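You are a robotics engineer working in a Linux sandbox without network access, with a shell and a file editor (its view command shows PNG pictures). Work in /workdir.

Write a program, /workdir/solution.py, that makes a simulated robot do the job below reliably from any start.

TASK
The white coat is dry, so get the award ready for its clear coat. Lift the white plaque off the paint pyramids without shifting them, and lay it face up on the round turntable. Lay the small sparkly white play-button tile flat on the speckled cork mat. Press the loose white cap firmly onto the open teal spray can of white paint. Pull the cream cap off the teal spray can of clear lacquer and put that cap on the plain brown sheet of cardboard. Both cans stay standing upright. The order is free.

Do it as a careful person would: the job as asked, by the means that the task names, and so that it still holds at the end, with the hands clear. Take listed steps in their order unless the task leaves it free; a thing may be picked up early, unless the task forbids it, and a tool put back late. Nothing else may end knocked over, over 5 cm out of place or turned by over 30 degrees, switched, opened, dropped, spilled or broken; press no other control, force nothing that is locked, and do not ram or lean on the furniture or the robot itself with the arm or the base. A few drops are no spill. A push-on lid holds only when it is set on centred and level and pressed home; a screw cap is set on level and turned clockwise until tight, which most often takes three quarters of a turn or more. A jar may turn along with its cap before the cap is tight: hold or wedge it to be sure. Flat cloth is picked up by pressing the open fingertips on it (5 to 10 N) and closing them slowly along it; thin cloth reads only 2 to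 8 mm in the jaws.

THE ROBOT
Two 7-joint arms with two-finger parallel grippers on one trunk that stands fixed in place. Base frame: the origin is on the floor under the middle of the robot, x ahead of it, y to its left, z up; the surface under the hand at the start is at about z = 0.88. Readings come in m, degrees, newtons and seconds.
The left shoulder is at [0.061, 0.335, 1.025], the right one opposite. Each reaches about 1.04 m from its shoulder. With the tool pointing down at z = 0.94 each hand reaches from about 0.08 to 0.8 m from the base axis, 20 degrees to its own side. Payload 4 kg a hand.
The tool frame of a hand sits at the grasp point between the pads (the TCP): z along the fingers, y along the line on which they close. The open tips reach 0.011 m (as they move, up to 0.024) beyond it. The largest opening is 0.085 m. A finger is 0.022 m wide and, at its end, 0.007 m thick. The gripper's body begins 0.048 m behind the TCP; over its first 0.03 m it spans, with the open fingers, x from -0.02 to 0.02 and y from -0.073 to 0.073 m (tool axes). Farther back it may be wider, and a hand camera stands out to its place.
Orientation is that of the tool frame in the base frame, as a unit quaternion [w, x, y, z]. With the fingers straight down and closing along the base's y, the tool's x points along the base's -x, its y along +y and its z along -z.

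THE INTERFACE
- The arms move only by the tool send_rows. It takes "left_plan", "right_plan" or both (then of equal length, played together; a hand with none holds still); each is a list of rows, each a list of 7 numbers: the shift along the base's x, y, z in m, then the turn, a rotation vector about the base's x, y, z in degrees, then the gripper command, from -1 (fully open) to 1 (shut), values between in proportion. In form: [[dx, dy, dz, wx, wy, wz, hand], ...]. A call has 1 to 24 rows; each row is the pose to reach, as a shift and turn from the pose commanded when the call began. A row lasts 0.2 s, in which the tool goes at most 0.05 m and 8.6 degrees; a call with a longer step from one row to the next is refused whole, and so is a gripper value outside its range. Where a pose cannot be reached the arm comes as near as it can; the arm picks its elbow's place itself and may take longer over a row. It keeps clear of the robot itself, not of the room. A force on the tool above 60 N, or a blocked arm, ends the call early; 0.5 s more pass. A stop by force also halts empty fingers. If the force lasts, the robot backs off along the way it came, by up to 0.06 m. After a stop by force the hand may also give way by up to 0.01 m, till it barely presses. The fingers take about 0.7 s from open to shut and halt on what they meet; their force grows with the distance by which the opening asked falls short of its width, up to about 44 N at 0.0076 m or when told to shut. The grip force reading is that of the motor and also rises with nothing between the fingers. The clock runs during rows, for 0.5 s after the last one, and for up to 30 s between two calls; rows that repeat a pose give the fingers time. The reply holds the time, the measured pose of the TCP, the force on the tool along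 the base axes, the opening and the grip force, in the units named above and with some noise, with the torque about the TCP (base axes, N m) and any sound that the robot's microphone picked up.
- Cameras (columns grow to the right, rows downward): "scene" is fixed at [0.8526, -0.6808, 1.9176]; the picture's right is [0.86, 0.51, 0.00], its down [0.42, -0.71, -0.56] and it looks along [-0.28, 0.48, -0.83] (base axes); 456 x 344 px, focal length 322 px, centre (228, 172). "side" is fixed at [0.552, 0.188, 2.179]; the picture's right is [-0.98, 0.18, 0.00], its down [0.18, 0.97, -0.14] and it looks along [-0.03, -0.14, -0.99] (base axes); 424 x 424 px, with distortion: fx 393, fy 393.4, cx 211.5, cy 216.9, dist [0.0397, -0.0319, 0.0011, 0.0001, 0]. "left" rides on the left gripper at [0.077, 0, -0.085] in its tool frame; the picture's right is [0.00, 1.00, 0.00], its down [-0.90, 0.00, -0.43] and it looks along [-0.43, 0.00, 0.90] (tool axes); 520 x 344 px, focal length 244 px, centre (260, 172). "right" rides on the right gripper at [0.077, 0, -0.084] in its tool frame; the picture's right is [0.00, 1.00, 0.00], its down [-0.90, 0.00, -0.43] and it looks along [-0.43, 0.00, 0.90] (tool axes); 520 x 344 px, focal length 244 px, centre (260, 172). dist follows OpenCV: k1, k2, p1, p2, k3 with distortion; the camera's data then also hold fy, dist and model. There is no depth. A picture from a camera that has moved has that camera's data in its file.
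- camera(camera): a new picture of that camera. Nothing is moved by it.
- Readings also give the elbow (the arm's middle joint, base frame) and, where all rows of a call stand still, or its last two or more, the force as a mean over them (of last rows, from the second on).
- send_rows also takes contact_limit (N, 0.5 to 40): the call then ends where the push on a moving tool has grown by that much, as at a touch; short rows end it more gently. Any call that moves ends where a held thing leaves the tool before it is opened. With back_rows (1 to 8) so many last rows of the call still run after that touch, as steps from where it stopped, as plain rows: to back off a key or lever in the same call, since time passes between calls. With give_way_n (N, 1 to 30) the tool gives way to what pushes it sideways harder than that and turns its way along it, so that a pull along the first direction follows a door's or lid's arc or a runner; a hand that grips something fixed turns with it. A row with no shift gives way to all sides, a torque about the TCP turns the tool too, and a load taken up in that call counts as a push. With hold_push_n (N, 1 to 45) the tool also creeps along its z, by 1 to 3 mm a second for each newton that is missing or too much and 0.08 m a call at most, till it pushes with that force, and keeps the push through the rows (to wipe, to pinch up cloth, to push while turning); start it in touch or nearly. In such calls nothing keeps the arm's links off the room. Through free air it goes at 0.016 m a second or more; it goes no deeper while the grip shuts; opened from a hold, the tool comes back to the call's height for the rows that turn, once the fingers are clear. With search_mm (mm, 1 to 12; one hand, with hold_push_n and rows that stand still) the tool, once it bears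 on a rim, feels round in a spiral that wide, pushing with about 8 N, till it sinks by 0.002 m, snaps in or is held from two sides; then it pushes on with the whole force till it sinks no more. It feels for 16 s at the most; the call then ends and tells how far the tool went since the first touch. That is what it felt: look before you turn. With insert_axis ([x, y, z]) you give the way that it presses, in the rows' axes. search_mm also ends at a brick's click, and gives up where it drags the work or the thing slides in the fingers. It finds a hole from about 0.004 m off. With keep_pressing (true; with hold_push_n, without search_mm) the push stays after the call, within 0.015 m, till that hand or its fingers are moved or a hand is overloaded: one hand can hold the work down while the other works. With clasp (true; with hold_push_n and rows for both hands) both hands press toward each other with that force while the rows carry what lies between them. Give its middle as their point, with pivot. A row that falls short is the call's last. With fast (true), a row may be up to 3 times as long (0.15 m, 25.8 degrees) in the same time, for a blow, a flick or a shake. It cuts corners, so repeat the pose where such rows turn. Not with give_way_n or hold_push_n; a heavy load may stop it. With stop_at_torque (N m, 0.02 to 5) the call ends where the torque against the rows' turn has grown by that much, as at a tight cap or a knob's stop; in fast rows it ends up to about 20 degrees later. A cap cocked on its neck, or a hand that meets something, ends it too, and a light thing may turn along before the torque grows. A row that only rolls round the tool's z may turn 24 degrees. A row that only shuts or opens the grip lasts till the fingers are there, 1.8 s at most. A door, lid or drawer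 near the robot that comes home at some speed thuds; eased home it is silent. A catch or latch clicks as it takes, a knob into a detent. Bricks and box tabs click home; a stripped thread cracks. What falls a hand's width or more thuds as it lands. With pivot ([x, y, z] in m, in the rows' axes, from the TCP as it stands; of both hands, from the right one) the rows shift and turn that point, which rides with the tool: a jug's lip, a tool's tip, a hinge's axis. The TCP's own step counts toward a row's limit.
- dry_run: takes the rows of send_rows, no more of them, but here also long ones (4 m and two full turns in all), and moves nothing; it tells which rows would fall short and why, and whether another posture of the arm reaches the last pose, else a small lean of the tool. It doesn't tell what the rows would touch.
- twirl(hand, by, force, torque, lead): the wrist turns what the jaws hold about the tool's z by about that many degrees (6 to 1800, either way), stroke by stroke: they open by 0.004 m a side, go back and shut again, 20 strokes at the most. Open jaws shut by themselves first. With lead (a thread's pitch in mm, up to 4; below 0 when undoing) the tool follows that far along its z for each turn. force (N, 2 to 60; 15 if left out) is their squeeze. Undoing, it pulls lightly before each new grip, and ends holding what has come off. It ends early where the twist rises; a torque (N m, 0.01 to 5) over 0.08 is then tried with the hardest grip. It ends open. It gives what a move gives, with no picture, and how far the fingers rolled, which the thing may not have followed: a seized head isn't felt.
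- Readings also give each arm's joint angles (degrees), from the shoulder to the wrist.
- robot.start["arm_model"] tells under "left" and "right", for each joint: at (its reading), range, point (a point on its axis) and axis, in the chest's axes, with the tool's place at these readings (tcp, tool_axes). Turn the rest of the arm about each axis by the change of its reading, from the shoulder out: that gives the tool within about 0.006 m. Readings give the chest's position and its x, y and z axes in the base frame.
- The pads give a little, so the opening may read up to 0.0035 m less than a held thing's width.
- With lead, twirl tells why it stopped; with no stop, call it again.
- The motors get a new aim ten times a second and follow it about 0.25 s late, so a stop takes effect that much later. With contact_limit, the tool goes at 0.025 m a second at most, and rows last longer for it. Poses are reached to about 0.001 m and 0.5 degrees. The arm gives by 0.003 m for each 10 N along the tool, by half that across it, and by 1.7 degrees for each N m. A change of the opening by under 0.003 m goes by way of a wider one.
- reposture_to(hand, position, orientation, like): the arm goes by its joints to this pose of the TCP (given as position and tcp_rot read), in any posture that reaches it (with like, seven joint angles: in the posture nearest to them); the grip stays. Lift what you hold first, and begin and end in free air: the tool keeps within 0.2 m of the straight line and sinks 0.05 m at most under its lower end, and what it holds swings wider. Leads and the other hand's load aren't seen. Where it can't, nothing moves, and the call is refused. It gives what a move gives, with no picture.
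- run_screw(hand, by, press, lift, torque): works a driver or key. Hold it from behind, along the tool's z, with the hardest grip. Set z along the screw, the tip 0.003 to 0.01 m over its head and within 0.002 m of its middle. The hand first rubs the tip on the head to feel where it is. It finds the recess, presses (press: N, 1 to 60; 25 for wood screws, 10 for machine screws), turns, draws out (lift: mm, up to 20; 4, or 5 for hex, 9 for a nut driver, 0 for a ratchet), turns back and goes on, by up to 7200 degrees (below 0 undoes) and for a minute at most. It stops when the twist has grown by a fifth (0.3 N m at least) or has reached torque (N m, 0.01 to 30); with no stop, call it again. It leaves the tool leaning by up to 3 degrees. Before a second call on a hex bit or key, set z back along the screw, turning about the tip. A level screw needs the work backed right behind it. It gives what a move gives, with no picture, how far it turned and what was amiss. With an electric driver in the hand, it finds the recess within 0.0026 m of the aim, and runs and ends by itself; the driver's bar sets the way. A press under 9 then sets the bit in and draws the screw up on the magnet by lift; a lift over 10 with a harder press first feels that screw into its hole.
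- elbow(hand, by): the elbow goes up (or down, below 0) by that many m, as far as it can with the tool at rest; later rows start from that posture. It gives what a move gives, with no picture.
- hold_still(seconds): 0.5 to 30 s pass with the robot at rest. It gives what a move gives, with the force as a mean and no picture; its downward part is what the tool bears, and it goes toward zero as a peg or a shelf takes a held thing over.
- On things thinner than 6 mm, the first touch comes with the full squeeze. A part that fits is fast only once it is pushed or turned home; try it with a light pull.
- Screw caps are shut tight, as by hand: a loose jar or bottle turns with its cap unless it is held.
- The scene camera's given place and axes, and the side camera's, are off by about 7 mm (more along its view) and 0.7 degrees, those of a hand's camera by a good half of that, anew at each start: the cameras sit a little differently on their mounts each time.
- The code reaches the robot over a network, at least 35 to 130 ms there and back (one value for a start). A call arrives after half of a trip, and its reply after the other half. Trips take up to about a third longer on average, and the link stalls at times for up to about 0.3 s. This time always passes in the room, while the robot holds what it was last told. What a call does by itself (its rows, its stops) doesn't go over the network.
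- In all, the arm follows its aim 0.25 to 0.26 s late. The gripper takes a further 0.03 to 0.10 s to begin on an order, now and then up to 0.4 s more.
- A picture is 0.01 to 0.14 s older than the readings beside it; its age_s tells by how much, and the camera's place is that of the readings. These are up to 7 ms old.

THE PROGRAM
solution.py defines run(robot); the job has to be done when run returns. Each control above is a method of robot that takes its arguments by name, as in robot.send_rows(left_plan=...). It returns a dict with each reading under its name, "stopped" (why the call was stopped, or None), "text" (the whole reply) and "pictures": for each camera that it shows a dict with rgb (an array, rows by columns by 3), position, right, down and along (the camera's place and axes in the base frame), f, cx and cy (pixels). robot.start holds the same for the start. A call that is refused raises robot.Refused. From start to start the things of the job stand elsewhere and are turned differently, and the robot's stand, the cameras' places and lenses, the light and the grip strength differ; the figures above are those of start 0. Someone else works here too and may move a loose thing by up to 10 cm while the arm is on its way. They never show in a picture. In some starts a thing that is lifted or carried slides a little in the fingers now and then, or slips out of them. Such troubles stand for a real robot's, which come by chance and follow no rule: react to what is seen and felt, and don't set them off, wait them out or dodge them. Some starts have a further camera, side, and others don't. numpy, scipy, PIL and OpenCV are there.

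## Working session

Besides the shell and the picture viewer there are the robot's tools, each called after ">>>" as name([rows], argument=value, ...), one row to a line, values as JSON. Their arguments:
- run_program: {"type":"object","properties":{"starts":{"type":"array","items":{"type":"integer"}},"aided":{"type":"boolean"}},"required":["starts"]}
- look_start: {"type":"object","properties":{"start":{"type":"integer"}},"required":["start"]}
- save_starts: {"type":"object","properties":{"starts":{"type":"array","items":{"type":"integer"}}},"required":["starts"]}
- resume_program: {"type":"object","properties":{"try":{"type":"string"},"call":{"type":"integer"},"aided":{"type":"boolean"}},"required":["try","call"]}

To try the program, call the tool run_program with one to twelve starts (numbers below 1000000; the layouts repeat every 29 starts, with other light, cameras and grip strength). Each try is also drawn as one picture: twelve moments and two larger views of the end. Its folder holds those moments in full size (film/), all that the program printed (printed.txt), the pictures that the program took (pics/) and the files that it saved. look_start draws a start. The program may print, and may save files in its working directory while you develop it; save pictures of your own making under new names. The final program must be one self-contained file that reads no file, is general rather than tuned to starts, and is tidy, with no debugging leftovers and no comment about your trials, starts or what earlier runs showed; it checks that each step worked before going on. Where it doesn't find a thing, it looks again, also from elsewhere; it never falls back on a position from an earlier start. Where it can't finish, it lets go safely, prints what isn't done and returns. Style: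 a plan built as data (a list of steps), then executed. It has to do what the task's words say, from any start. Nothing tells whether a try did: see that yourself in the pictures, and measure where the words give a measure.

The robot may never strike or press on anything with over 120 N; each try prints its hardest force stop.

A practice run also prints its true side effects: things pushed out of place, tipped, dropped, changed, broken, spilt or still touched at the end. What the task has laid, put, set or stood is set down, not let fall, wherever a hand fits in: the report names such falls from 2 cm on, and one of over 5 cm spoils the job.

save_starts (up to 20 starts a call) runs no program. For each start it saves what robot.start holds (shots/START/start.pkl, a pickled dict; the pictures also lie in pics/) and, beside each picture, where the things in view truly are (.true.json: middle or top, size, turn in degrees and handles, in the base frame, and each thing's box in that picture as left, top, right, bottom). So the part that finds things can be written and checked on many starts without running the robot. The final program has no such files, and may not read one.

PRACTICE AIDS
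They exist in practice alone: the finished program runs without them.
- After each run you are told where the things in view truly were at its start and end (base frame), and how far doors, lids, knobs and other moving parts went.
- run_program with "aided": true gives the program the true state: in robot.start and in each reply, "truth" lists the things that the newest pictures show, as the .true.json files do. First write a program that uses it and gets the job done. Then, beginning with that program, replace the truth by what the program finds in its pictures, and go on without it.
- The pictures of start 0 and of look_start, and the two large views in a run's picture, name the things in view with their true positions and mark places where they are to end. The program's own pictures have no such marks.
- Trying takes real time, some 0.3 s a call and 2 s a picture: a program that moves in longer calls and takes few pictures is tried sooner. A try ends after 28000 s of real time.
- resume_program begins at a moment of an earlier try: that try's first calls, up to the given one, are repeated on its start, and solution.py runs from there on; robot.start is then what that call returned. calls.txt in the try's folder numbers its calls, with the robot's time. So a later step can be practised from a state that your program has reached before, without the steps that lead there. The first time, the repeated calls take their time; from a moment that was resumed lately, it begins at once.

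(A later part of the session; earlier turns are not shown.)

```bash
cd /workdir/dev; wc -l *.py; cat p0_head.py p1_arm.py
```

```text
    25 common.py
    20 e1.py
    27 e2.py
    31 e3.py
    23 e4.py
    36 harness.py
    54 lib0.py
    22 logs.py
    22 m1.py
    22 m2.py
    14 m3.py
    53 m4.py
    30 m5.py
    12 m6.py
    37 m7.py
    31 m8.py
    17 m9.py
    13 mont.py
   210 old_p1_arm.py
    60 old_p2_things.py
   397 old_p4_job.py
    49 p0_head.py
   222 p1_arm.py
   165 p2_things.py
   295 p3_eyes.py
    32 p3_truth.py
   397 p4_job.py
    43 p9_log.py
     8 s3.py
    18 t1.py
    21 t2.py
    24 t3.py
    11 t4.py
    20 t5.py
  2461 total
"""Get the award ready for its clear coat.

The hand cameras find the things by their known shapes.  PLAN, at the end of
the file, lists the steps; each is carried out, checked and, if need be, tried
again.  Lengths are in metres, angles in degrees and forces in newtons.
"""
from copy import copy
from dataclasses import dataclass, field, replace
from itertools import product

import cv2
import numpy as np
from scipy.ndimage import maximum_filter, minimum_filter1d
from scipy.spatial.transform import Rotation

TABLE = 0.88
UP = np.array([0.0, 0.0, 1.0])
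OPEN = 0.085


class Trouble(Exception):
    """A step has gone wrong; the text tells how."""


def turn(vector):
    """The rotation matrix of a rotation vector in degrees."""
    return Rotation.from_rotvec(vector, degrees=True).as_matrix()


def turn_vector(matrix):
    return Rotation.from_matrix(matrix).as_rotvec(degrees=True)


def wrap(angle, period=360.0):
    return (angle + period / 2) % period - period / 2


def bearing(vector):
    return float(np.degrees(np.arctan2(vector[1], vector[0])))


def level(angle):
    """The level unit vector with that bearing."""
    return np.array([np.cos(np.radians(angle)), np.sin(np.radians(angle)), 0.0])


def length(vector):
    return float(np.linalg.norm(vector))


# ------------------------------------------------------------------ the arms

@dataclass(frozen=True)
class Pose:
    """A tool pose whose fingers close along a level line.

    The hand camera lies on the side of `heading`, and the fingers lean from
    straight down toward that side by `tilt`.
    """
    at: np.ndarray
    heading: float
    tilt: float

    @property
    def rot(self):
        return turn(UP * self.heading) @ turn([0, -self.tilt, 0]) @ np.diag([1.0, -1.0, -1.0])

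    def shifted(self, by):
        return replace(self, at=self.at + by)

    def raised(self, by):
        return self.shifted(UP * by)

    def at_height(self, z):
        return self.raised(z - self.at[2])

    def backed(self, by):
        return self.shifted(-by * self.rot[:, 2])

    def toward(self, other, share):
        return Pose(self.at + share * (other.at - self.at),
                    self.heading + share * (other.heading - self.heading),
                    self.tilt + share * (other.tilt - self.tilt))


def steps_along(poses, shift, angle):
    """The poses after the first, filled in so that no step is longer than asked."""
    steps = []
    for a, b in zip(poses, poses[1:]):
        turned = np.hypot(b.heading - a.heading, b.tilt - a.tilt)
        count = int(np.ceil(max(length(b.at - a.at) / shift, turned / angle) - 1e-6))
        steps += [a.toward(b, k / count) for k in range(1, count + 1)]
    return steps or [poses[-1]]


def tip_reach(opening):
    """How far the fingertips, which swing on links, stand out beyond the TCP."""
    link = 0.0572
    return 0.0243 - link + np.sqrt(link ** 2 - (opening / 2 - 0.005) ** 2)


class Link:
    """The robot, with its newest readings."""

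    def __init__(self, robot):
        self.robot = robot
        self.readings = robot.start

    def call(self, control, **arguments):
        try:
            reply = getattr(self.robot, control)(**arguments)
        except self.robot.Refused as refusal:
            raise Trouble(f"{control} was refused: {refusal}") from refusal
        if "left_position" in reply:
            self.readings = reply
        return reply


class Arm:
    UPPER, FORE, HAND = 0.4208, 0.3143, 0.3095

    def __init__(self, link, name):
        self.link, self.name = link, name
        self.side = 1 if name == "left" else -1
        self.shoulder = np.array([0.061, 0.335 * self.side, 1.025])
        self.asked_opening = OPEN
        self.load = None
        self.pose = self.measured_pose(near=self.outward(self.position))

    def reading(self, key):
        return np.array(self.link.readings[f"{self.name}_{key}"])

    @property
    def position(self):
        return self.reading("position")

    @property
    def rot(self):
        return Rotation.from_quat(np.roll(self.reading("tcp_rot"), -1)).as_matrix()

    @property
    def opening(self):
        return float(self.reading("opening"))

    def measured_pose(self, near):
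        rot = self.rot
        heading = near + wrap(bearing(rot[:, 1]) + 90 - near)
        tilt = np.degrees(np.arctan2(rot[:, 2] @ level(heading), -rot[2, 2]))
        return Pose(self.position, heading, float(tilt))

    def outward(self, point):
        """The bearing of a point from the shoulder."""
        return bearing(point - self.shoulder)

    # What the arm can reach, and the room that it takes.

    def wrist_and_elbow(self, pose):
        wrist = pose.at - self.HAND * pose.rot[:, 2]
        span = length(wrist - self.shoulder)
        along = (wrist - self.shoulder) / span
        above = UP - along[2] * along
        base = (self.UPPER ** 2 - self.FORE ** 2 + span ** 2) / (2 * span)
        rise = np.sqrt(max(self.UPPER ** 2 - base ** 2, 0.0))
        return wrist, self.shoulder + base * along + rise * above / max(length(above), 1e-6)

    def slack(self, pose):
        """How far inside its reach the arm is at a pose; below 0 outside."""
        wrist, elbow = self.wrist_and_elbow(pose)
        offset = wrist - self.shoulder
        bend = np.degrees(np.arccos(np.clip((wrist - elbow) @ pose.rot[:, 2] / self.FORE, -1, 1)))
        return min(0.726 - length(offset), length(offset) - 0.265,
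                   length(offset[:2]) - 0.08, offset[0] + 0.02, (116 - bend) / 200)

    def drawn_in(self, pose):
        """The pose, moved toward the shoulder as far as is needed to reach it."""
        inward = -level(self.outward(pose.at))
        for distance in np.arange(0, 0.3, 0.01):
            if self.slack(pose.shifted(distance * inward)) > 0.005:
                return pose.shifted(distance * inward)
        return pose

    def balls(self, pose, opening=OPEN):
        """Balls (x, y, z, radius) that cover the hand and the forearm."""
        hand = [(0, 0, -depth, 0.047) for depth in (0.115, 0.15, 0.19, 0.23, 0.27, 0.31)]
        hand.append((0.077, 0, -0.09, 0.03))
        for side in (-1, 1):
            finger = side * (opening / 2 + 0.005)
            hand += [(0, finger, tip_reach(opening) - 0.011, 0.011), (0, finger, -0.015, 0.013),
                     (0, finger, -0.035, 0.018), (0, side * 0.052, -0.062, 0.023),
                     (0, side * 0.018, -0.07, 0.023), (0.055, side * 0.025, -0.16, 0.025)]
        hand = np.array(hand)
        hand[:, :3] = pose.at + hand[:, :3] @ pose.rot.T
        wrist, elbow = self.wrist_and_elbow(pose)
        forearm = [(*(wrist + share * (elbow - wrist)), 0.05) for share in (0.2, 0.4, 0.6)]
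        return np.vstack([hand, forearm])

    def balls_now(self):
        """Balls that cover the whole arm as it stands."""
        wrist, elbow = self.wrist_and_elbow(self.pose)[0], self.reading("elbow")
        links = [(*(end + share * (elbow - end)), 0.055)
                 for end in (wrist, self.shoulder) for share in np.linspace(0.15, 1, 6)]
        return np.vstack([self.balls(self.pose, self.opening), links])

    def hulls(self):
        """Sets of points whose convex hulls cover the gripper as it stands."""
        tip, pad = tip_reach(self.opening), self.opening / 2
        cuts = [(0.011, pad, pad + 0.007, tip), (0.011, pad, pad + 0.0135, tip - 0.024),
                (0.013, pad, pad + 0.017, tip - 0.034), (0.017, pad - 0.003, pad + 0.031, tip - 0.045),
                (0.02, 0.006 + pad / 4, 0.066 + pad / 4, -0.06)]
        hulls = [list(product((-0.023, 0.023), (-0.03, 0.03), (-0.0535, -0.07)))]
        for side in (-1, 1):
            faces = [list(product((-x, x), (side * y, side * y_out), (z,))) for x, y, y_out, z in cuts]
            hulls += [near + far for near, far in zip(faces, faces[1:])]
        return [self.position + np.array(hull) @ self.rot.T for hull in hulls]

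    # Motion.

    def rows(self, poses):
        start, hand = self.pose, 1 - 2 * self.asked_opening / OPEN
        return [[*map(float, pose.at - start.at), *map(float, turn_vector(pose.rot @ start.rot.T)),
                 float(hand)] for pose in poses]

    def can_follow(self, poses):
        steps = steps_along([self.pose, *poses], 0.2, 30)
        reply = self.link.call("dry_run", **{f"{self.name}_plan": self.rows(steps[:24])})
        return f"{self.name} hand would fall short" not in reply

    def send(self, steps, **options):
        reply = self.link.call("send_rows", **{f"{self.name}_plan": self.rows(steps)}, **options)
        self.pose = steps[-1]
        if reply["stopped"]:
            self.pose = self.measured_pose(near=self.pose.heading)
        return reply

    def go(self, *poses, step=0.048, angle=8.0):
        """Move through free air."""
        steps = steps_along([self.pose, *poses], step, angle)
        for first in range(0, len(steps), 20):
            reply = self.send(steps[first:first + 20])
            if reply["stopped"]:
                raise Trouble(f"the {self.name} hand was stopped: {reply['stopped']}")
            if length(self.position - self.pose.at) > 0.012:
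                self.pose = self.measured_pose(near=self.pose.heading)
                raise Trouble(f"the {self.name} hand did not get where it was sent")

    def trim(self, goal):
        """Go to a near pose, and take out what the reading shows to be left over."""
        self.go(goal, step=0.015)
        if length(self.position - goal.at) > 0.0012:
            self.pose = replace(self.pose, at=self.position)
            self.go(goal)

    def feel(self, goal, force, step=0.004):
        """Creep toward a pose till the push grows by `force`; gives (touched, sounds)."""
        steps, sounds = steps_along([self.pose, goal], step, 1.0), ""
        for first in range(0, len(steps), 24):
            reply = self.send(steps[first:first + 24], contact_limit=force)
            sounds += str(reply.get("heard", ""))
            if reply["stopped"]:
                return True, sounds
        return False, sounds

    def set_opening(self, opening):
        self.asked_opening = opening
        self.send([self.pose] * 2)

    def push(self):
        """The upward force on the tool at rest."""
        self.link.call("hold_still", seconds=0.6)
        return float(self.reading("force")[2])
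```

```bash
cd /workdir/dev; cat p2_things.py p3_eyes.py
```

```text
# ---------------------------------------------------------------- the things

def ring(z, a, b=None, squareness=2.0, face=90.0, middle=0.0, hole=False):
    """Points along a level edge, |x/a|^s + |y/b|^s = 1, in a thing's own axes.

    A row holds a point, its tangent and the normals of the two faces that meet
    there: the upright wall, and a face whose normal rises by `face` degrees.
    """
    angle = np.linspace(0, 2 * np.pi, 721)
    unit = np.column_stack([np.cos(angle), np.sin(angle)])
    line = unit * (a, b or a) / np.linalg.norm(unit, squareness, axis=1, keepdims=True)
    way = np.append(0, np.cumsum(np.linalg.norm(np.diff(line, axis=0), axis=1)))
    count = int(np.clip(way[-1] / 0.005, 24, 100))
    picks = np.searchsorted(way, (np.arange(count) + 0.5) * way[-1] / count)
    tangents = np.pad(line[picks + 1] - line[picks - 1], ((0, 0), (0, 1)))
    tangents /= np.linalg.norm(tangents, axis=1, keepdims=True)
    walls = np.cross(tangents, UP) * (-1 if hole else 1)
    faces = np.cos(np.radians(face)) * walls + np.sin(np.radians(face)) * UP
    points = np.column_stack([line[picks] + (middle, 0), np.full(count, z)])
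    return np.stack([points, tangents, walls, faces], axis=1)


@dataclass(eq=False)
class Thing:
    """A box of half sizes `half` or a cylinder of `radius`, with the edges that it shows."""
    name: str
    half: tuple
    radius: float
    height: float
    rings: tuple = ()
    patches: tuple = ()
    foot: np.ndarray = None
    rot: np.ndarray = field(default_factory=lambda: np.eye(3))

    @property
    def yaw(self):
        return bearing(self.rot[:, 0])

    @property
    def lean(self):
        return float(np.degrees(np.arccos(np.clip(self.rot[2, 2], -1, 1))))

    @property
    def middle(self):
        return self.point(z=self.height / 2)

    @property
    def size(self):
        """The radius of the ball that holds it."""
        return float(np.hypot(length(self.half) + self.radius, self.height / 2))

    def point(self, x=0.0, y=0.0, z=0.0):
        return self.foot + self.rot @ [x, y, z]

    def moved(self, step):
        """A copy, shifted by step[:3] and turned about its middle by step[3:]."""
        rot = turn(step[3:]) @ self.rot
        return replace(self, rot=rot, foot=self.middle + step[:3] - rot[:, 2] * self.height / 2)

    def place_like(self, other):
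        self.foot, self.rot = other.foot, other.rot

    def distance(self, points):
        local = (points - self.foot) @ self.rot
        beside = np.abs(local[..., :2]) - self.half
        beside = np.linalg.norm(np.maximum(beside, 0), axis=-1) + np.minimum(beside.max(axis=-1), 0)
        beside -= self.radius
        beyond = np.maximum(local[..., 2] - self.height, -local[..., 2])
        outside = np.hypot(np.maximum(beside, 0), np.maximum(beyond, 0))
        return outside + np.minimum(np.maximum(beside, beyond), 0)

    def corners(self):
        outline = [np.add(np.multiply(self.half, side), self.radius * np.array(side) / length(side))
                   for side in product((-1, 0, 1), repeat=2) if any(side)]
        return np.array([self.point(x, y, z) for x, y in outline for z in (0, self.height)])

    def outline(self, eye):
        """The points and tangents of the edges that face an eye."""
        eye = (eye - self.foot) @ self.rot
        edges = np.concatenate(self.rings)
        toward = eye - edges[:, 0]
        toward /= np.linalg.norm(toward, axis=1, keepdims=True)
        edges = edges[np.einsum("nfk,nk->nf", edges[:, 2:], toward).max(axis=1) > 0.08, :2]
        if self.radius and length(eye[:2]) > 1.25 * self.radius:
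            aside = np.degrees(np.arccos(self.radius / length(eye[:2])))
            flanks = [(self.radius * level(bearing(eye) + side * aside) + UP * z, UP)
                      for side in (-1, 1) for z in np.arange(0.004, min(self.height, CAN_RIM) - 0.006, 0.005)]
            edges = np.concatenate([edges, flanks])
        return self.foot + edges[:, 0] @ self.rot.T, edges[:, 1] @ self.rot.T


CAN_RIM = 0.156
PYRAMID_HEIGHT = 0.047
WINDOW_MIDDLE, WINDOW_HALF = 0.029, (0.0275, 0.04)

# Colours, as logarithms: red over green, blue over green, brightness and speckle.
WHITE, CREAM = (0.0, -0.01, 5.2, -5.0), (0.03, -0.16, 5.15, -5.0)
TEAL, SPARKLY = (-0.07, 0.02, 4.3, -4.15), (-0.015, -0.01, 5.3, -3.75)
CORK, BROWN, WOOD = (0.18, -0.31, 4.9, -4.3), (0.18, -0.19, 4.5, -4.6), (0.09, -0.19, 5.1, -4.7)
COLOUR_SPREAD = (0.06, 0.06, 0.6, 0.6)


def top_patch(colour, z, a, b, middle=0.0):
    """Spots on a level face, each with its normal, and their colour."""
    steps = np.linspace(-1, 1, 5)
    return np.array([((middle + a * x, b * y, z), UP) for x, y in product(steps, steps)]), colour


def wall_patch(colour, radius, *heights):
    return np.array([(radius * level(angle) + UP * z, level(angle))
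                     for angle, z in product(range(0, 360, 20), heights)]), colour


def slab(name, a, b, height, patch, squareness=60.0, more=()):
    return Thing(name, (a, b), 0.0, height, [ring(height, a, b, squareness), *more], [patch])


def plaque():
    rings = [ring(z, *WINDOW_HALF, 5.1, face, WINDOW_MIDDLE, hole=True)
             for z, face in ((0.0192, 90), (0.0, -90))]
    return slab("plaque", 0.089, 0.073, 0.0192, top_patch(WHITE, 0.019, 0.03, 0.06, -0.045),
                more=[*rings, ring(0.0, 0.089, 0.073, 60.0, -90)])


def cap(name, colour):
    return Thing(name, (0, 0), 0.0315, 0.05, [ring(0.05, 0.0312), ring(0.0, 0.0318, face=-90)],
                 [top_patch(colour, 0.05, 0.018, 0.018), wall_patch(colour, 0.0315, 0.025)])


def can(name, colour, capped):
    rings = [ring(0.003, 0.033, face=-90), ring(0.121, 0.0333, face=0)]
    patches = [wall_patch(TEAL, 0.033, 0.01, 0.05, 0.11), wall_patch(colour, 0.033, 0.137)]
    if capped:
        rings += [ring(0.151, 0.033, face=0), ring(CAN_RIM, 0.0325, face=0), ring(0.206, 0.0312)]
        patches.append(top_patch(colour, 0.206, 0.018, 0.018))
    else:
        rings += [ring(0.152, 0.0328, face=50), ring(0.1972, 0.0074)]
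    return Thing(name, (0, 0), 0.033, 0.206, rings, patches)


def pads(arm):
    """The outline of a hand's finger pads, as its own camera sees them."""
    tip, inner = tip_reach(arm.opening), arm.opening / 2 + 0.00025
    lines = [((0.0084, inner + 0.0015, tip), (0.0084, inner + 0.006, tip), 6),
             ((0.008, inner, tip), (-0.007, inner, tip), 8),
             ((-0.011, inner, tip - 0.005), (-0.011, inner, tip - 0.033), 12),
             ((0.0084, inner + 0.0082, tip - 0.002), (0.0084, inner + 0.0082, tip - 0.009), 5)]
    rows = np.array([(point, np.subtract(b, a), -UP, -UP)
                     for a, b, count in lines for point in np.linspace(a, b, count)])
    return Thing("pads", (0, 0), 0.0, 0.0, [rows, rows * (1, -1, 1)], [], arm.position, arm.rot)


def the_things():
    return {thing.name: thing for thing in (
        can("white can", WHITE, capped=False),
        can("lacquer can", CREAM, capped=True),
        Thing("turntable", (0, 0), 0.12, 0.028, [ring(0.028, 0.12)], [top_patch(WOOD, 0.028, 0.045, 0.045)]),
        plaque(),
        cap("white cap", WHITE),
        slab("tile", 0.045, 0.0326, 0.0055, top_patch(SPARKLY, 0.006, 0.038, 0.026), 16.0),
        slab("mat", 0.1145, 0.11, 0.005, top_patch(CORK, 0.005, 0.095, 0.095)),
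        slab("cardboard", 0.1005, 0.097, 0.001, top_patch(BROWN, 0.001, 0.08, 0.08)),
        cap("cream cap", CREAM))}


# ------------------------------------------------------------------ pictures

def sample(image, pixels):
    """The image at a two-dimensional array of pixel positions."""
    return cv2.remap(image, (pixels - 0.5).astype(np.float32), None, cv2.INTER_LINEAR,
                     borderMode=cv2.BORDER_REPLICATE)


def colours_of(shades):
    red, green, blue = np.moveaxis(shades, -1, 0)
    colours = np.dstack([red - green, blue - green, (red + green + blue) / 3])
    smooth = cv2.GaussianBlur(colours, (0, 0), 1.5)
    speckle = cv2.medianBlur(np.linalg.norm((colours - smooth)[..., :2], axis=2), 5)
    return np.dstack([smooth, np.log(speckle + 0.003)])


@dataclass
class Camera:
    """What is learnt of a hand camera: the step from its given pose, and its colour cast."""
    mount: np.ndarray = field(default_factory=lambda: np.zeros(6))
    cast: np.ndarray = field(default_factory=lambda: np.zeros(4))


class View:
    """A picture from a hand camera, with what is known to hide parts of it."""
    REACH = 22

    def __init__(self, picture, camera, arm, other_arm, blockers):
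        self.shades = np.log(np.asarray(picture["rgb"], np.float32) + 16)
        self.colours = colours_of(self.shades)
        self.given_eye = np.array(picture["position"], float)
        self.given_axes = np.column_stack([picture[key] for key in ("right", "down", "along")])
        self.focal, self.centre = picture["f"], np.array([picture["cx"], picture["cy"]])
        self.camera, self.blockers = camera, blockers
        self.hulls, self.pads, self.balls = arm.hulls(), pads(arm), other_arm.balls_now()
        self.update()

    def update(self):
        """Take over the camera's newest correction, and mask the gripper."""
        self.eye = self.given_eye + self.given_axes @ self.camera.mount[:3]
        self.axes = self.given_axes @ turn(self.camera.mount[3:])
        self.usable = np.zeros(self.shades.shape[:2], np.uint8)
        self.usable[2:-2, 2:-2] = 255
        for hull in self.hulls:
            corners = cv2.convexHull(self.pixels(hull).astype(np.int32))
            cv2.fillConvexPoly(self.usable, corners, 0)
            cv2.polylines(self.usable, [corners], True, 0, 7)

    def pixels(self, points):
        local = (points - self.eye) @ self.axes
        return self.centre + self.focal * local[..., :2] / np.maximum(local[..., 2:], 1e-3)

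    def shows(self, points, name=None):
        """Which points (of the named thing) are in the picture, with nothing known before them."""
        shown = sample(self.usable, self.pixels(points)[None])[0] > 250
        rays = points[shown] - self.eye
        reach = np.linalg.norm(rays, axis=1, keepdims=True)
        rays /= reach

        def passing(middles, radii):
            along = rays @ (middles - self.eye).T
            near = np.sum((middles - self.eye) ** 2, axis=1) - along ** 2 < radii ** 2
            return along, near & (along > 0) & (along < reach + radii)

        hidden = passing(self.balls[:, :3], self.balls[:, 3] + 0.004)[1].any(axis=1)
        for blocker in self.blockers:
            along, near = passing(blocker.middle[None], blocker.size)
            near = near[:, 0]
            if blocker.name != name and near.any():
                depths = along[near] + np.linspace(-1, 1, 31) * blocker.size
                gaps = blocker.distance(self.eye + rays[near, None] * depths[..., None])
                hidden[near] |= np.any((gaps < 0.002) & (depths < reach[near] - 0.008), axis=1)
        shown[shown] = ~hidden
        return shown

    def likeness(self, thing, spots, colour):
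        """For each spot that is in view and not washed out, how like that colour it is."""
        points, normals = thing.foot + spots[:, 0] @ thing.rot.T, spots[:, 1] @ thing.rot.T
        toward = self.eye - points
        seen = sample(self.colours, self.pixels(points)[None])[0] - self.camera.cast
        shown = np.sum(toward * normals, axis=1) > 0.15 * np.linalg.norm(toward, axis=1)
        shown &= self.shows(points, thing.name) & (seen[:, 2] < 5.56)
        return np.exp(-0.5 * np.sum(((seen[shown] - colour) / COLOUR_SPREAD) ** 2, axis=1))

    def edges(self, thing):
        """What the picture shows across a thing's outline.

        For each point in view: how far a step of the thing, and one of the camera, moves it
        across the outline, and the strength and exact place of each edge within REACH pixels.
        """
        points, tangents = thing.outline(self.eye)
        shown = self.shows(points, thing.name) if len(points) else []
        points, tangents = points[shown], tangents[shown]
        if not len(points):
            return *np.zeros((2, 0, 6)), *np.zeros((2, 0, 2 * self.REACH + 1))
        pixels = self.pixels(points)
        slopes = np.dstack([self.pixels(points + step) - pixels for step in 1e-5 * np.eye(3)]) / 1e-5
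        along = np.einsum("npk,nk->np", slopes, tangents)
        along /= np.linalg.norm(along, axis=1, keepdims=True)
        across = along[:, ::-1] * (1, -1)
        offsets = np.arange(-self.REACH - 2, self.REACH + 3)
        lines = pixels[:, None] + offsets[:, None] * across[:, None]
        strips = np.array([sample(self.shades, lines + aside * along[:, None]) for aside in range(-3, 4)])
        mean = strips.mean(axis=0)
        step = np.linalg.norm(mean[:, 2:] - mean[:, :-2], axis=2)
        clutter = np.linalg.norm(strips[2:] - strips[:-2], axis=3).mean(axis=0)[:, 2:-2]
        before, at, after = step[:, :-2], step[:, 1:-1], step[:, 2:]
        sharp = at - minimum_filter1d(step, 7, axis=1)[:, 1:-1]
        peaks = (at >= before) & (at > after) & (sample(self.usable, lines[:, 2:-2]) > 0)
        strength = peaks * sharp / (sharp + clutter + 0.03)
        place = offsets[2:-2] + peaks * (after - before) / np.maximum(4 * at - 2 * (before + after), 1e-6)
        push = np.einsum("npk,np->nk", slopes, across)
        by_thing = np.hstack([push, np.radians(np.cross(points - thing.middle, push))])
        by_camera = -np.hstack([push @ self.axes, np.radians(np.cross(points - self.eye, push)) @ self.axes])
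        return by_thing, by_camera, strength, place


# ------------------------------------------------------------ fitting shapes

def all_edges(thing, views):
    return [np.concatenate(parts) for parts in zip(*(view.edges(thing) for view in views))]


def nearest_edges(strength, place, width):
    """For each point the weight and place of the edge that most likely belongs to it."""
    weights = strength * np.exp(-0.5 * (place / width) ** 2)
    best = np.arange(len(weights)), weights.argmax(axis=1)
    return weights[best], place[best]


def settle(thing, views, freedom):
    """The thing, moved onto the edges near it.  The rows of `freedom` are likely steps."""
    dice, gone = np.random.default_rng(0), np.zeros(len(freedom))
    offsets = np.arange(-2 * View.REACH, 2 * View.REACH + 1) / 2
    for share, width in ((1.0, 2.5), (0.35, 1.5), (0.12, 1.0)):
        by_thing, _, strength, place = all_edges(thing, views)
        fits = np.zeros((len(strength), len(offsets)), np.float32)
        for column in range(strength.shape[1]):
            rows = np.nonzero(strength[:, column] > 0.05)[0]
            spread = np.exp(-0.5 * ((place[rows, column, None] - offsets) / width) ** 2)
            fits[rows] = np.maximum(fits[rows], strength[rows, column, None] * spread)
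        fits[:, [0, -1]] = 0
        steps = share * dice.normal(size=(60 * len(freedom) ** 2, len(freedom)))
        steps[0] = 0
        columns = np.rint(2 * (steps @ freedom @ by_thing.T + View.REACH)).astype(int)
        gains = fits[np.arange(len(fits)), np.clip(columns, 0, len(offsets) - 1)].sum(axis=1)
        step = steps[np.argmax(gains - 0.5 * np.sum((gone + steps) ** 2, axis=1))]
        thing, gone = thing.moved(step @ freedom), gone + step
    for width in (1.5, 1.0):
        by_thing, _, strength, place = all_edges(thing, views)
        weights, offsets = nearest_edges(strength, place, width)
        slopes = by_thing @ freedom.T
        step = np.linalg.solve(slopes.T * weights @ slopes + np.eye(len(freedom)),
                               slopes.T @ (weights * offsets) - gone)
        thing, gone = thing.moved(step @ freedom), gone + step
    return thing


def sliding(thing, shift):
    """Likely steps of a thing that keeps its height and lean."""
    steps = np.diag([shift, shift, 0, 0, 0, np.degrees(shift / thing.size)])
    return steps[[0, 1]] if thing.radius and abs(thing.rot[2, 2]) > 0.999 else steps[[0, 1, 5]]


def slipping(arm):
    """Likely steps of a thing between the fingers."""
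    shifts, turns = arm.rot * (0.003, 0.001, 0.003), arm.rot * (1.0, 5.0, 1.0)
    return np.block([[shifts.T, np.zeros((3, 3))], [np.zeros((3, 3)), turns.T]])


def colour_rating(thing, views):
    patches = [np.concatenate([view.likeness(thing, *patch) for view in views]) for patch in thing.patches]
    return min([1.0] + [(likeness.sum() + 2) / (len(likeness) + 3) for likeness in patches])


def edge_rating(thing, views):
    _, _, strength, place = all_edges(thing, views)
    return nearest_edges(strength, place, 1.5)[0].sum() / (len(strength) + 10)


def rating(thing, views):
    """How well edges and colours bear out a thing's place, from 0 to 1."""
    return edge_rating(thing, views) * min(colour_rating(thing, views) / 0.5, 1.0)


class Chart:
    """The edges that some views show on level planes over a part of the table."""
    CELL, MARGIN = 0.003, 54

    def __init__(self, views, low, high):
        self.views, self.planes = views, {}
        margin = self.CELL * self.MARGIN
        axes = [np.arange(a - margin, b + margin, self.CELL) for a, b in zip(low, high)]
        self.grid = np.stack(np.meshgrid(*axes, [0.0], indexing="ij"), axis=-1)[:, :, 0]

    def plane(self, z):
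        """The mean edge in each cell, as a vector at twice the angle of its normal."""
        if z not in self.planes:
            total, count = 0.0, 0.4
            for view in self.views:
                pixels = view.pixels(self.grid + UP * z)
                shades = sample(view.shades, pixels)
                usable = cv2.erode(sample(view.usable, pixels), None) > 250
                x, y = (cv2.Sobel(shades, -1, *order) / 4 for order in ((0, 1), (1, 0)))
                x, y = (slope - cv2.GaussianBlur(slope, (0, 0), 2.0) for slope in (x, y))
                xx, xy, yy = (np.einsum("ijc,ijc->ij", *pair) for pair in ((x, x), (x, y), (y, y)))
                size = np.sqrt(xx + yy + 1e-9)
                total += usable * (xx - yy + 2j * xy) / (size * (size + 0.1))
                count += usable
            edges = (total / count).astype(np.complex64)
            self.planes[z] = cv2.GaussianBlur(np.dstack([edges.real, edges.imag]), (0, 0), 0.7)
        return self.planes[z]

    def match(self, thing):
        """For each place of the thing's middle, how well its rings lie on edges."""
        edges = np.concatenate(thing.rings)[:, :2] @ thing.rot.T
        points = edges[:, 0] + thing.foot - thing.middle * (1, 1, 0)
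        normals = (edges[:, 1, 1] - 1j * edges[:, 1, 0]) ** 2
        cells = np.rint(points[:, :2] / self.CELL).astype(int) + self.MARGIN
        layers, total = np.rint(points[:, 2] / 0.005), 0.0
        for layer in np.unique(layers):
            pattern = np.zeros((2 * self.MARGIN + 1,) * 2, np.complex64)
            np.add.at(pattern, tuple(cells[layers == layer].T), normals[layers == layer])
            pattern = np.dstack([pattern.real, pattern.imag])
            total += cv2.matchTemplate(self.plane(0.005 * layer), pattern, cv2.TM_CCORR)
        return total / len(points)

    def guesses(self, thing, count):
        """The most likely places and turns of a thing that keeps its height and lean."""
        steps = sliding(thing, 0.007)
        full = 360 if len(thing.rings) > 1 and not thing.radius else 180
        yaws = np.arange(0, full, steps[2, 5]) if len(steps) == 3 else [0.0]
        turned = [thing.moved(np.array([0, 0, 0, 0, 0, yaw])) for yaw in yaws]
        matches = np.array([self.match(each) for each in turned])
        best = matches.max(axis=0)
        peaks = np.argwhere((best == maximum_filter(best, 7)) & (best > 0.06))
        found = []
        for row, column in sorted(peaks, key=lambda cell: -best[tuple(cell)])[:8 * count]:
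            each = turned[matches[:, row, column].argmax()]
            shift = self.grid[row + self.MARGIN, column + self.MARGIN] - each.middle * (1, 1, 0)
            each = replace(each, foot=each.foot + shift)
            found.append((best[row, column] * colour_rating(each, self.views), each))
        return [each for _, each in sorted(found, key=lambda pair: -pair[0])[:count]]


def calibrate_on_pads(views):
    """Find a camera's place from its own finger pads; gives the picture that shows them best."""
    camera, lit = views[0].camera, copy(views[0])
    lit.shades, lit.hulls = np.max([view.shades for view in views], axis=0), []
    lit.balls, lit.blockers = np.zeros((0, 4)), []
    lit.update()
    freedom = np.pad((lit.axes * (0.003, 0.003, 0.004)).T, ((0, 0), (0, 3)))
    fits = [replace(lit.pads, foot=lit.pads.foot + depth * lit.axes[:, 2])
            for depth in np.linspace(-0.016, 0.016, 5)]
    for _ in range(2):
        fits = [settle(fit, [lit], freedom) for fit in fits]
    best = max(fits, key=lambda fit: rating(fit, [lit]))
    camera.mount[:3] = (lit.pads.foot - best.foot) @ lit.axes
    colours = np.concatenate([view.colours[view.usable > 0] for view in views])
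    bright = colours[colours[:, 2] > np.percentile(colours[:, 2], 65)]
    camera.cast[:2] = np.median(bright[:, :2], axis=0)
    for view in (lit, *views):
        view.update()
    return lit


def adjust(things, views, pad_views):
    """Fit the cameras' poses and the things' places to all the views together."""
    cameras = [view.camera for view in pad_views]
    columns = {id(each): slice(6 * k, 6 * k + 6) for k, each in enumerate([*cameras, *things])}
    spreads = np.concatenate([np.tile((0.003, 0.003, 0.007, 0.3, 0.3, 0.3), len(cameras)),
                              *(sliding(thing, 0.01).sum(axis=0) + 1e-7 for thing in things)])
    sights = [(view, thing, 1.0) for view, thing in product(views, things)]
    sights += [(view, view.pads, 8.0) for view in pad_views]
    for width in (4.0, 3.0, 2.0, 1.5, 1.2, 1.0):
        normal = np.diag(spreads ** -2.0)
        pull = -normal @ np.concatenate([*(camera.mount for camera in cameras), np.zeros(6 * len(things))])
        for view, thing, trust in sights:
            by_thing, by_camera, strength, place = view.edges(thing)
            weights, offsets = nearest_edges(strength, place, width)
            slopes = np.zeros((len(weights), len(spreads)))
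            slopes[:, columns[id(view.camera)]] = by_camera
            if id(thing) in columns:
                slopes[:, columns[id(thing)]] = by_thing
            normal += trust * slopes.T * weights @ slopes / width ** 2
            pull += trust * slopes.T @ (weights * offsets) / width ** 2
        step = np.linalg.solve(normal, pull)
        for camera in cameras:
            camera.mount += step[columns[id(camera)]]
        for thing in things:
            thing.place_like(thing.moved(step[columns[id(thing)]]))
        for view in (*views, *pad_views):
            view.update()
```

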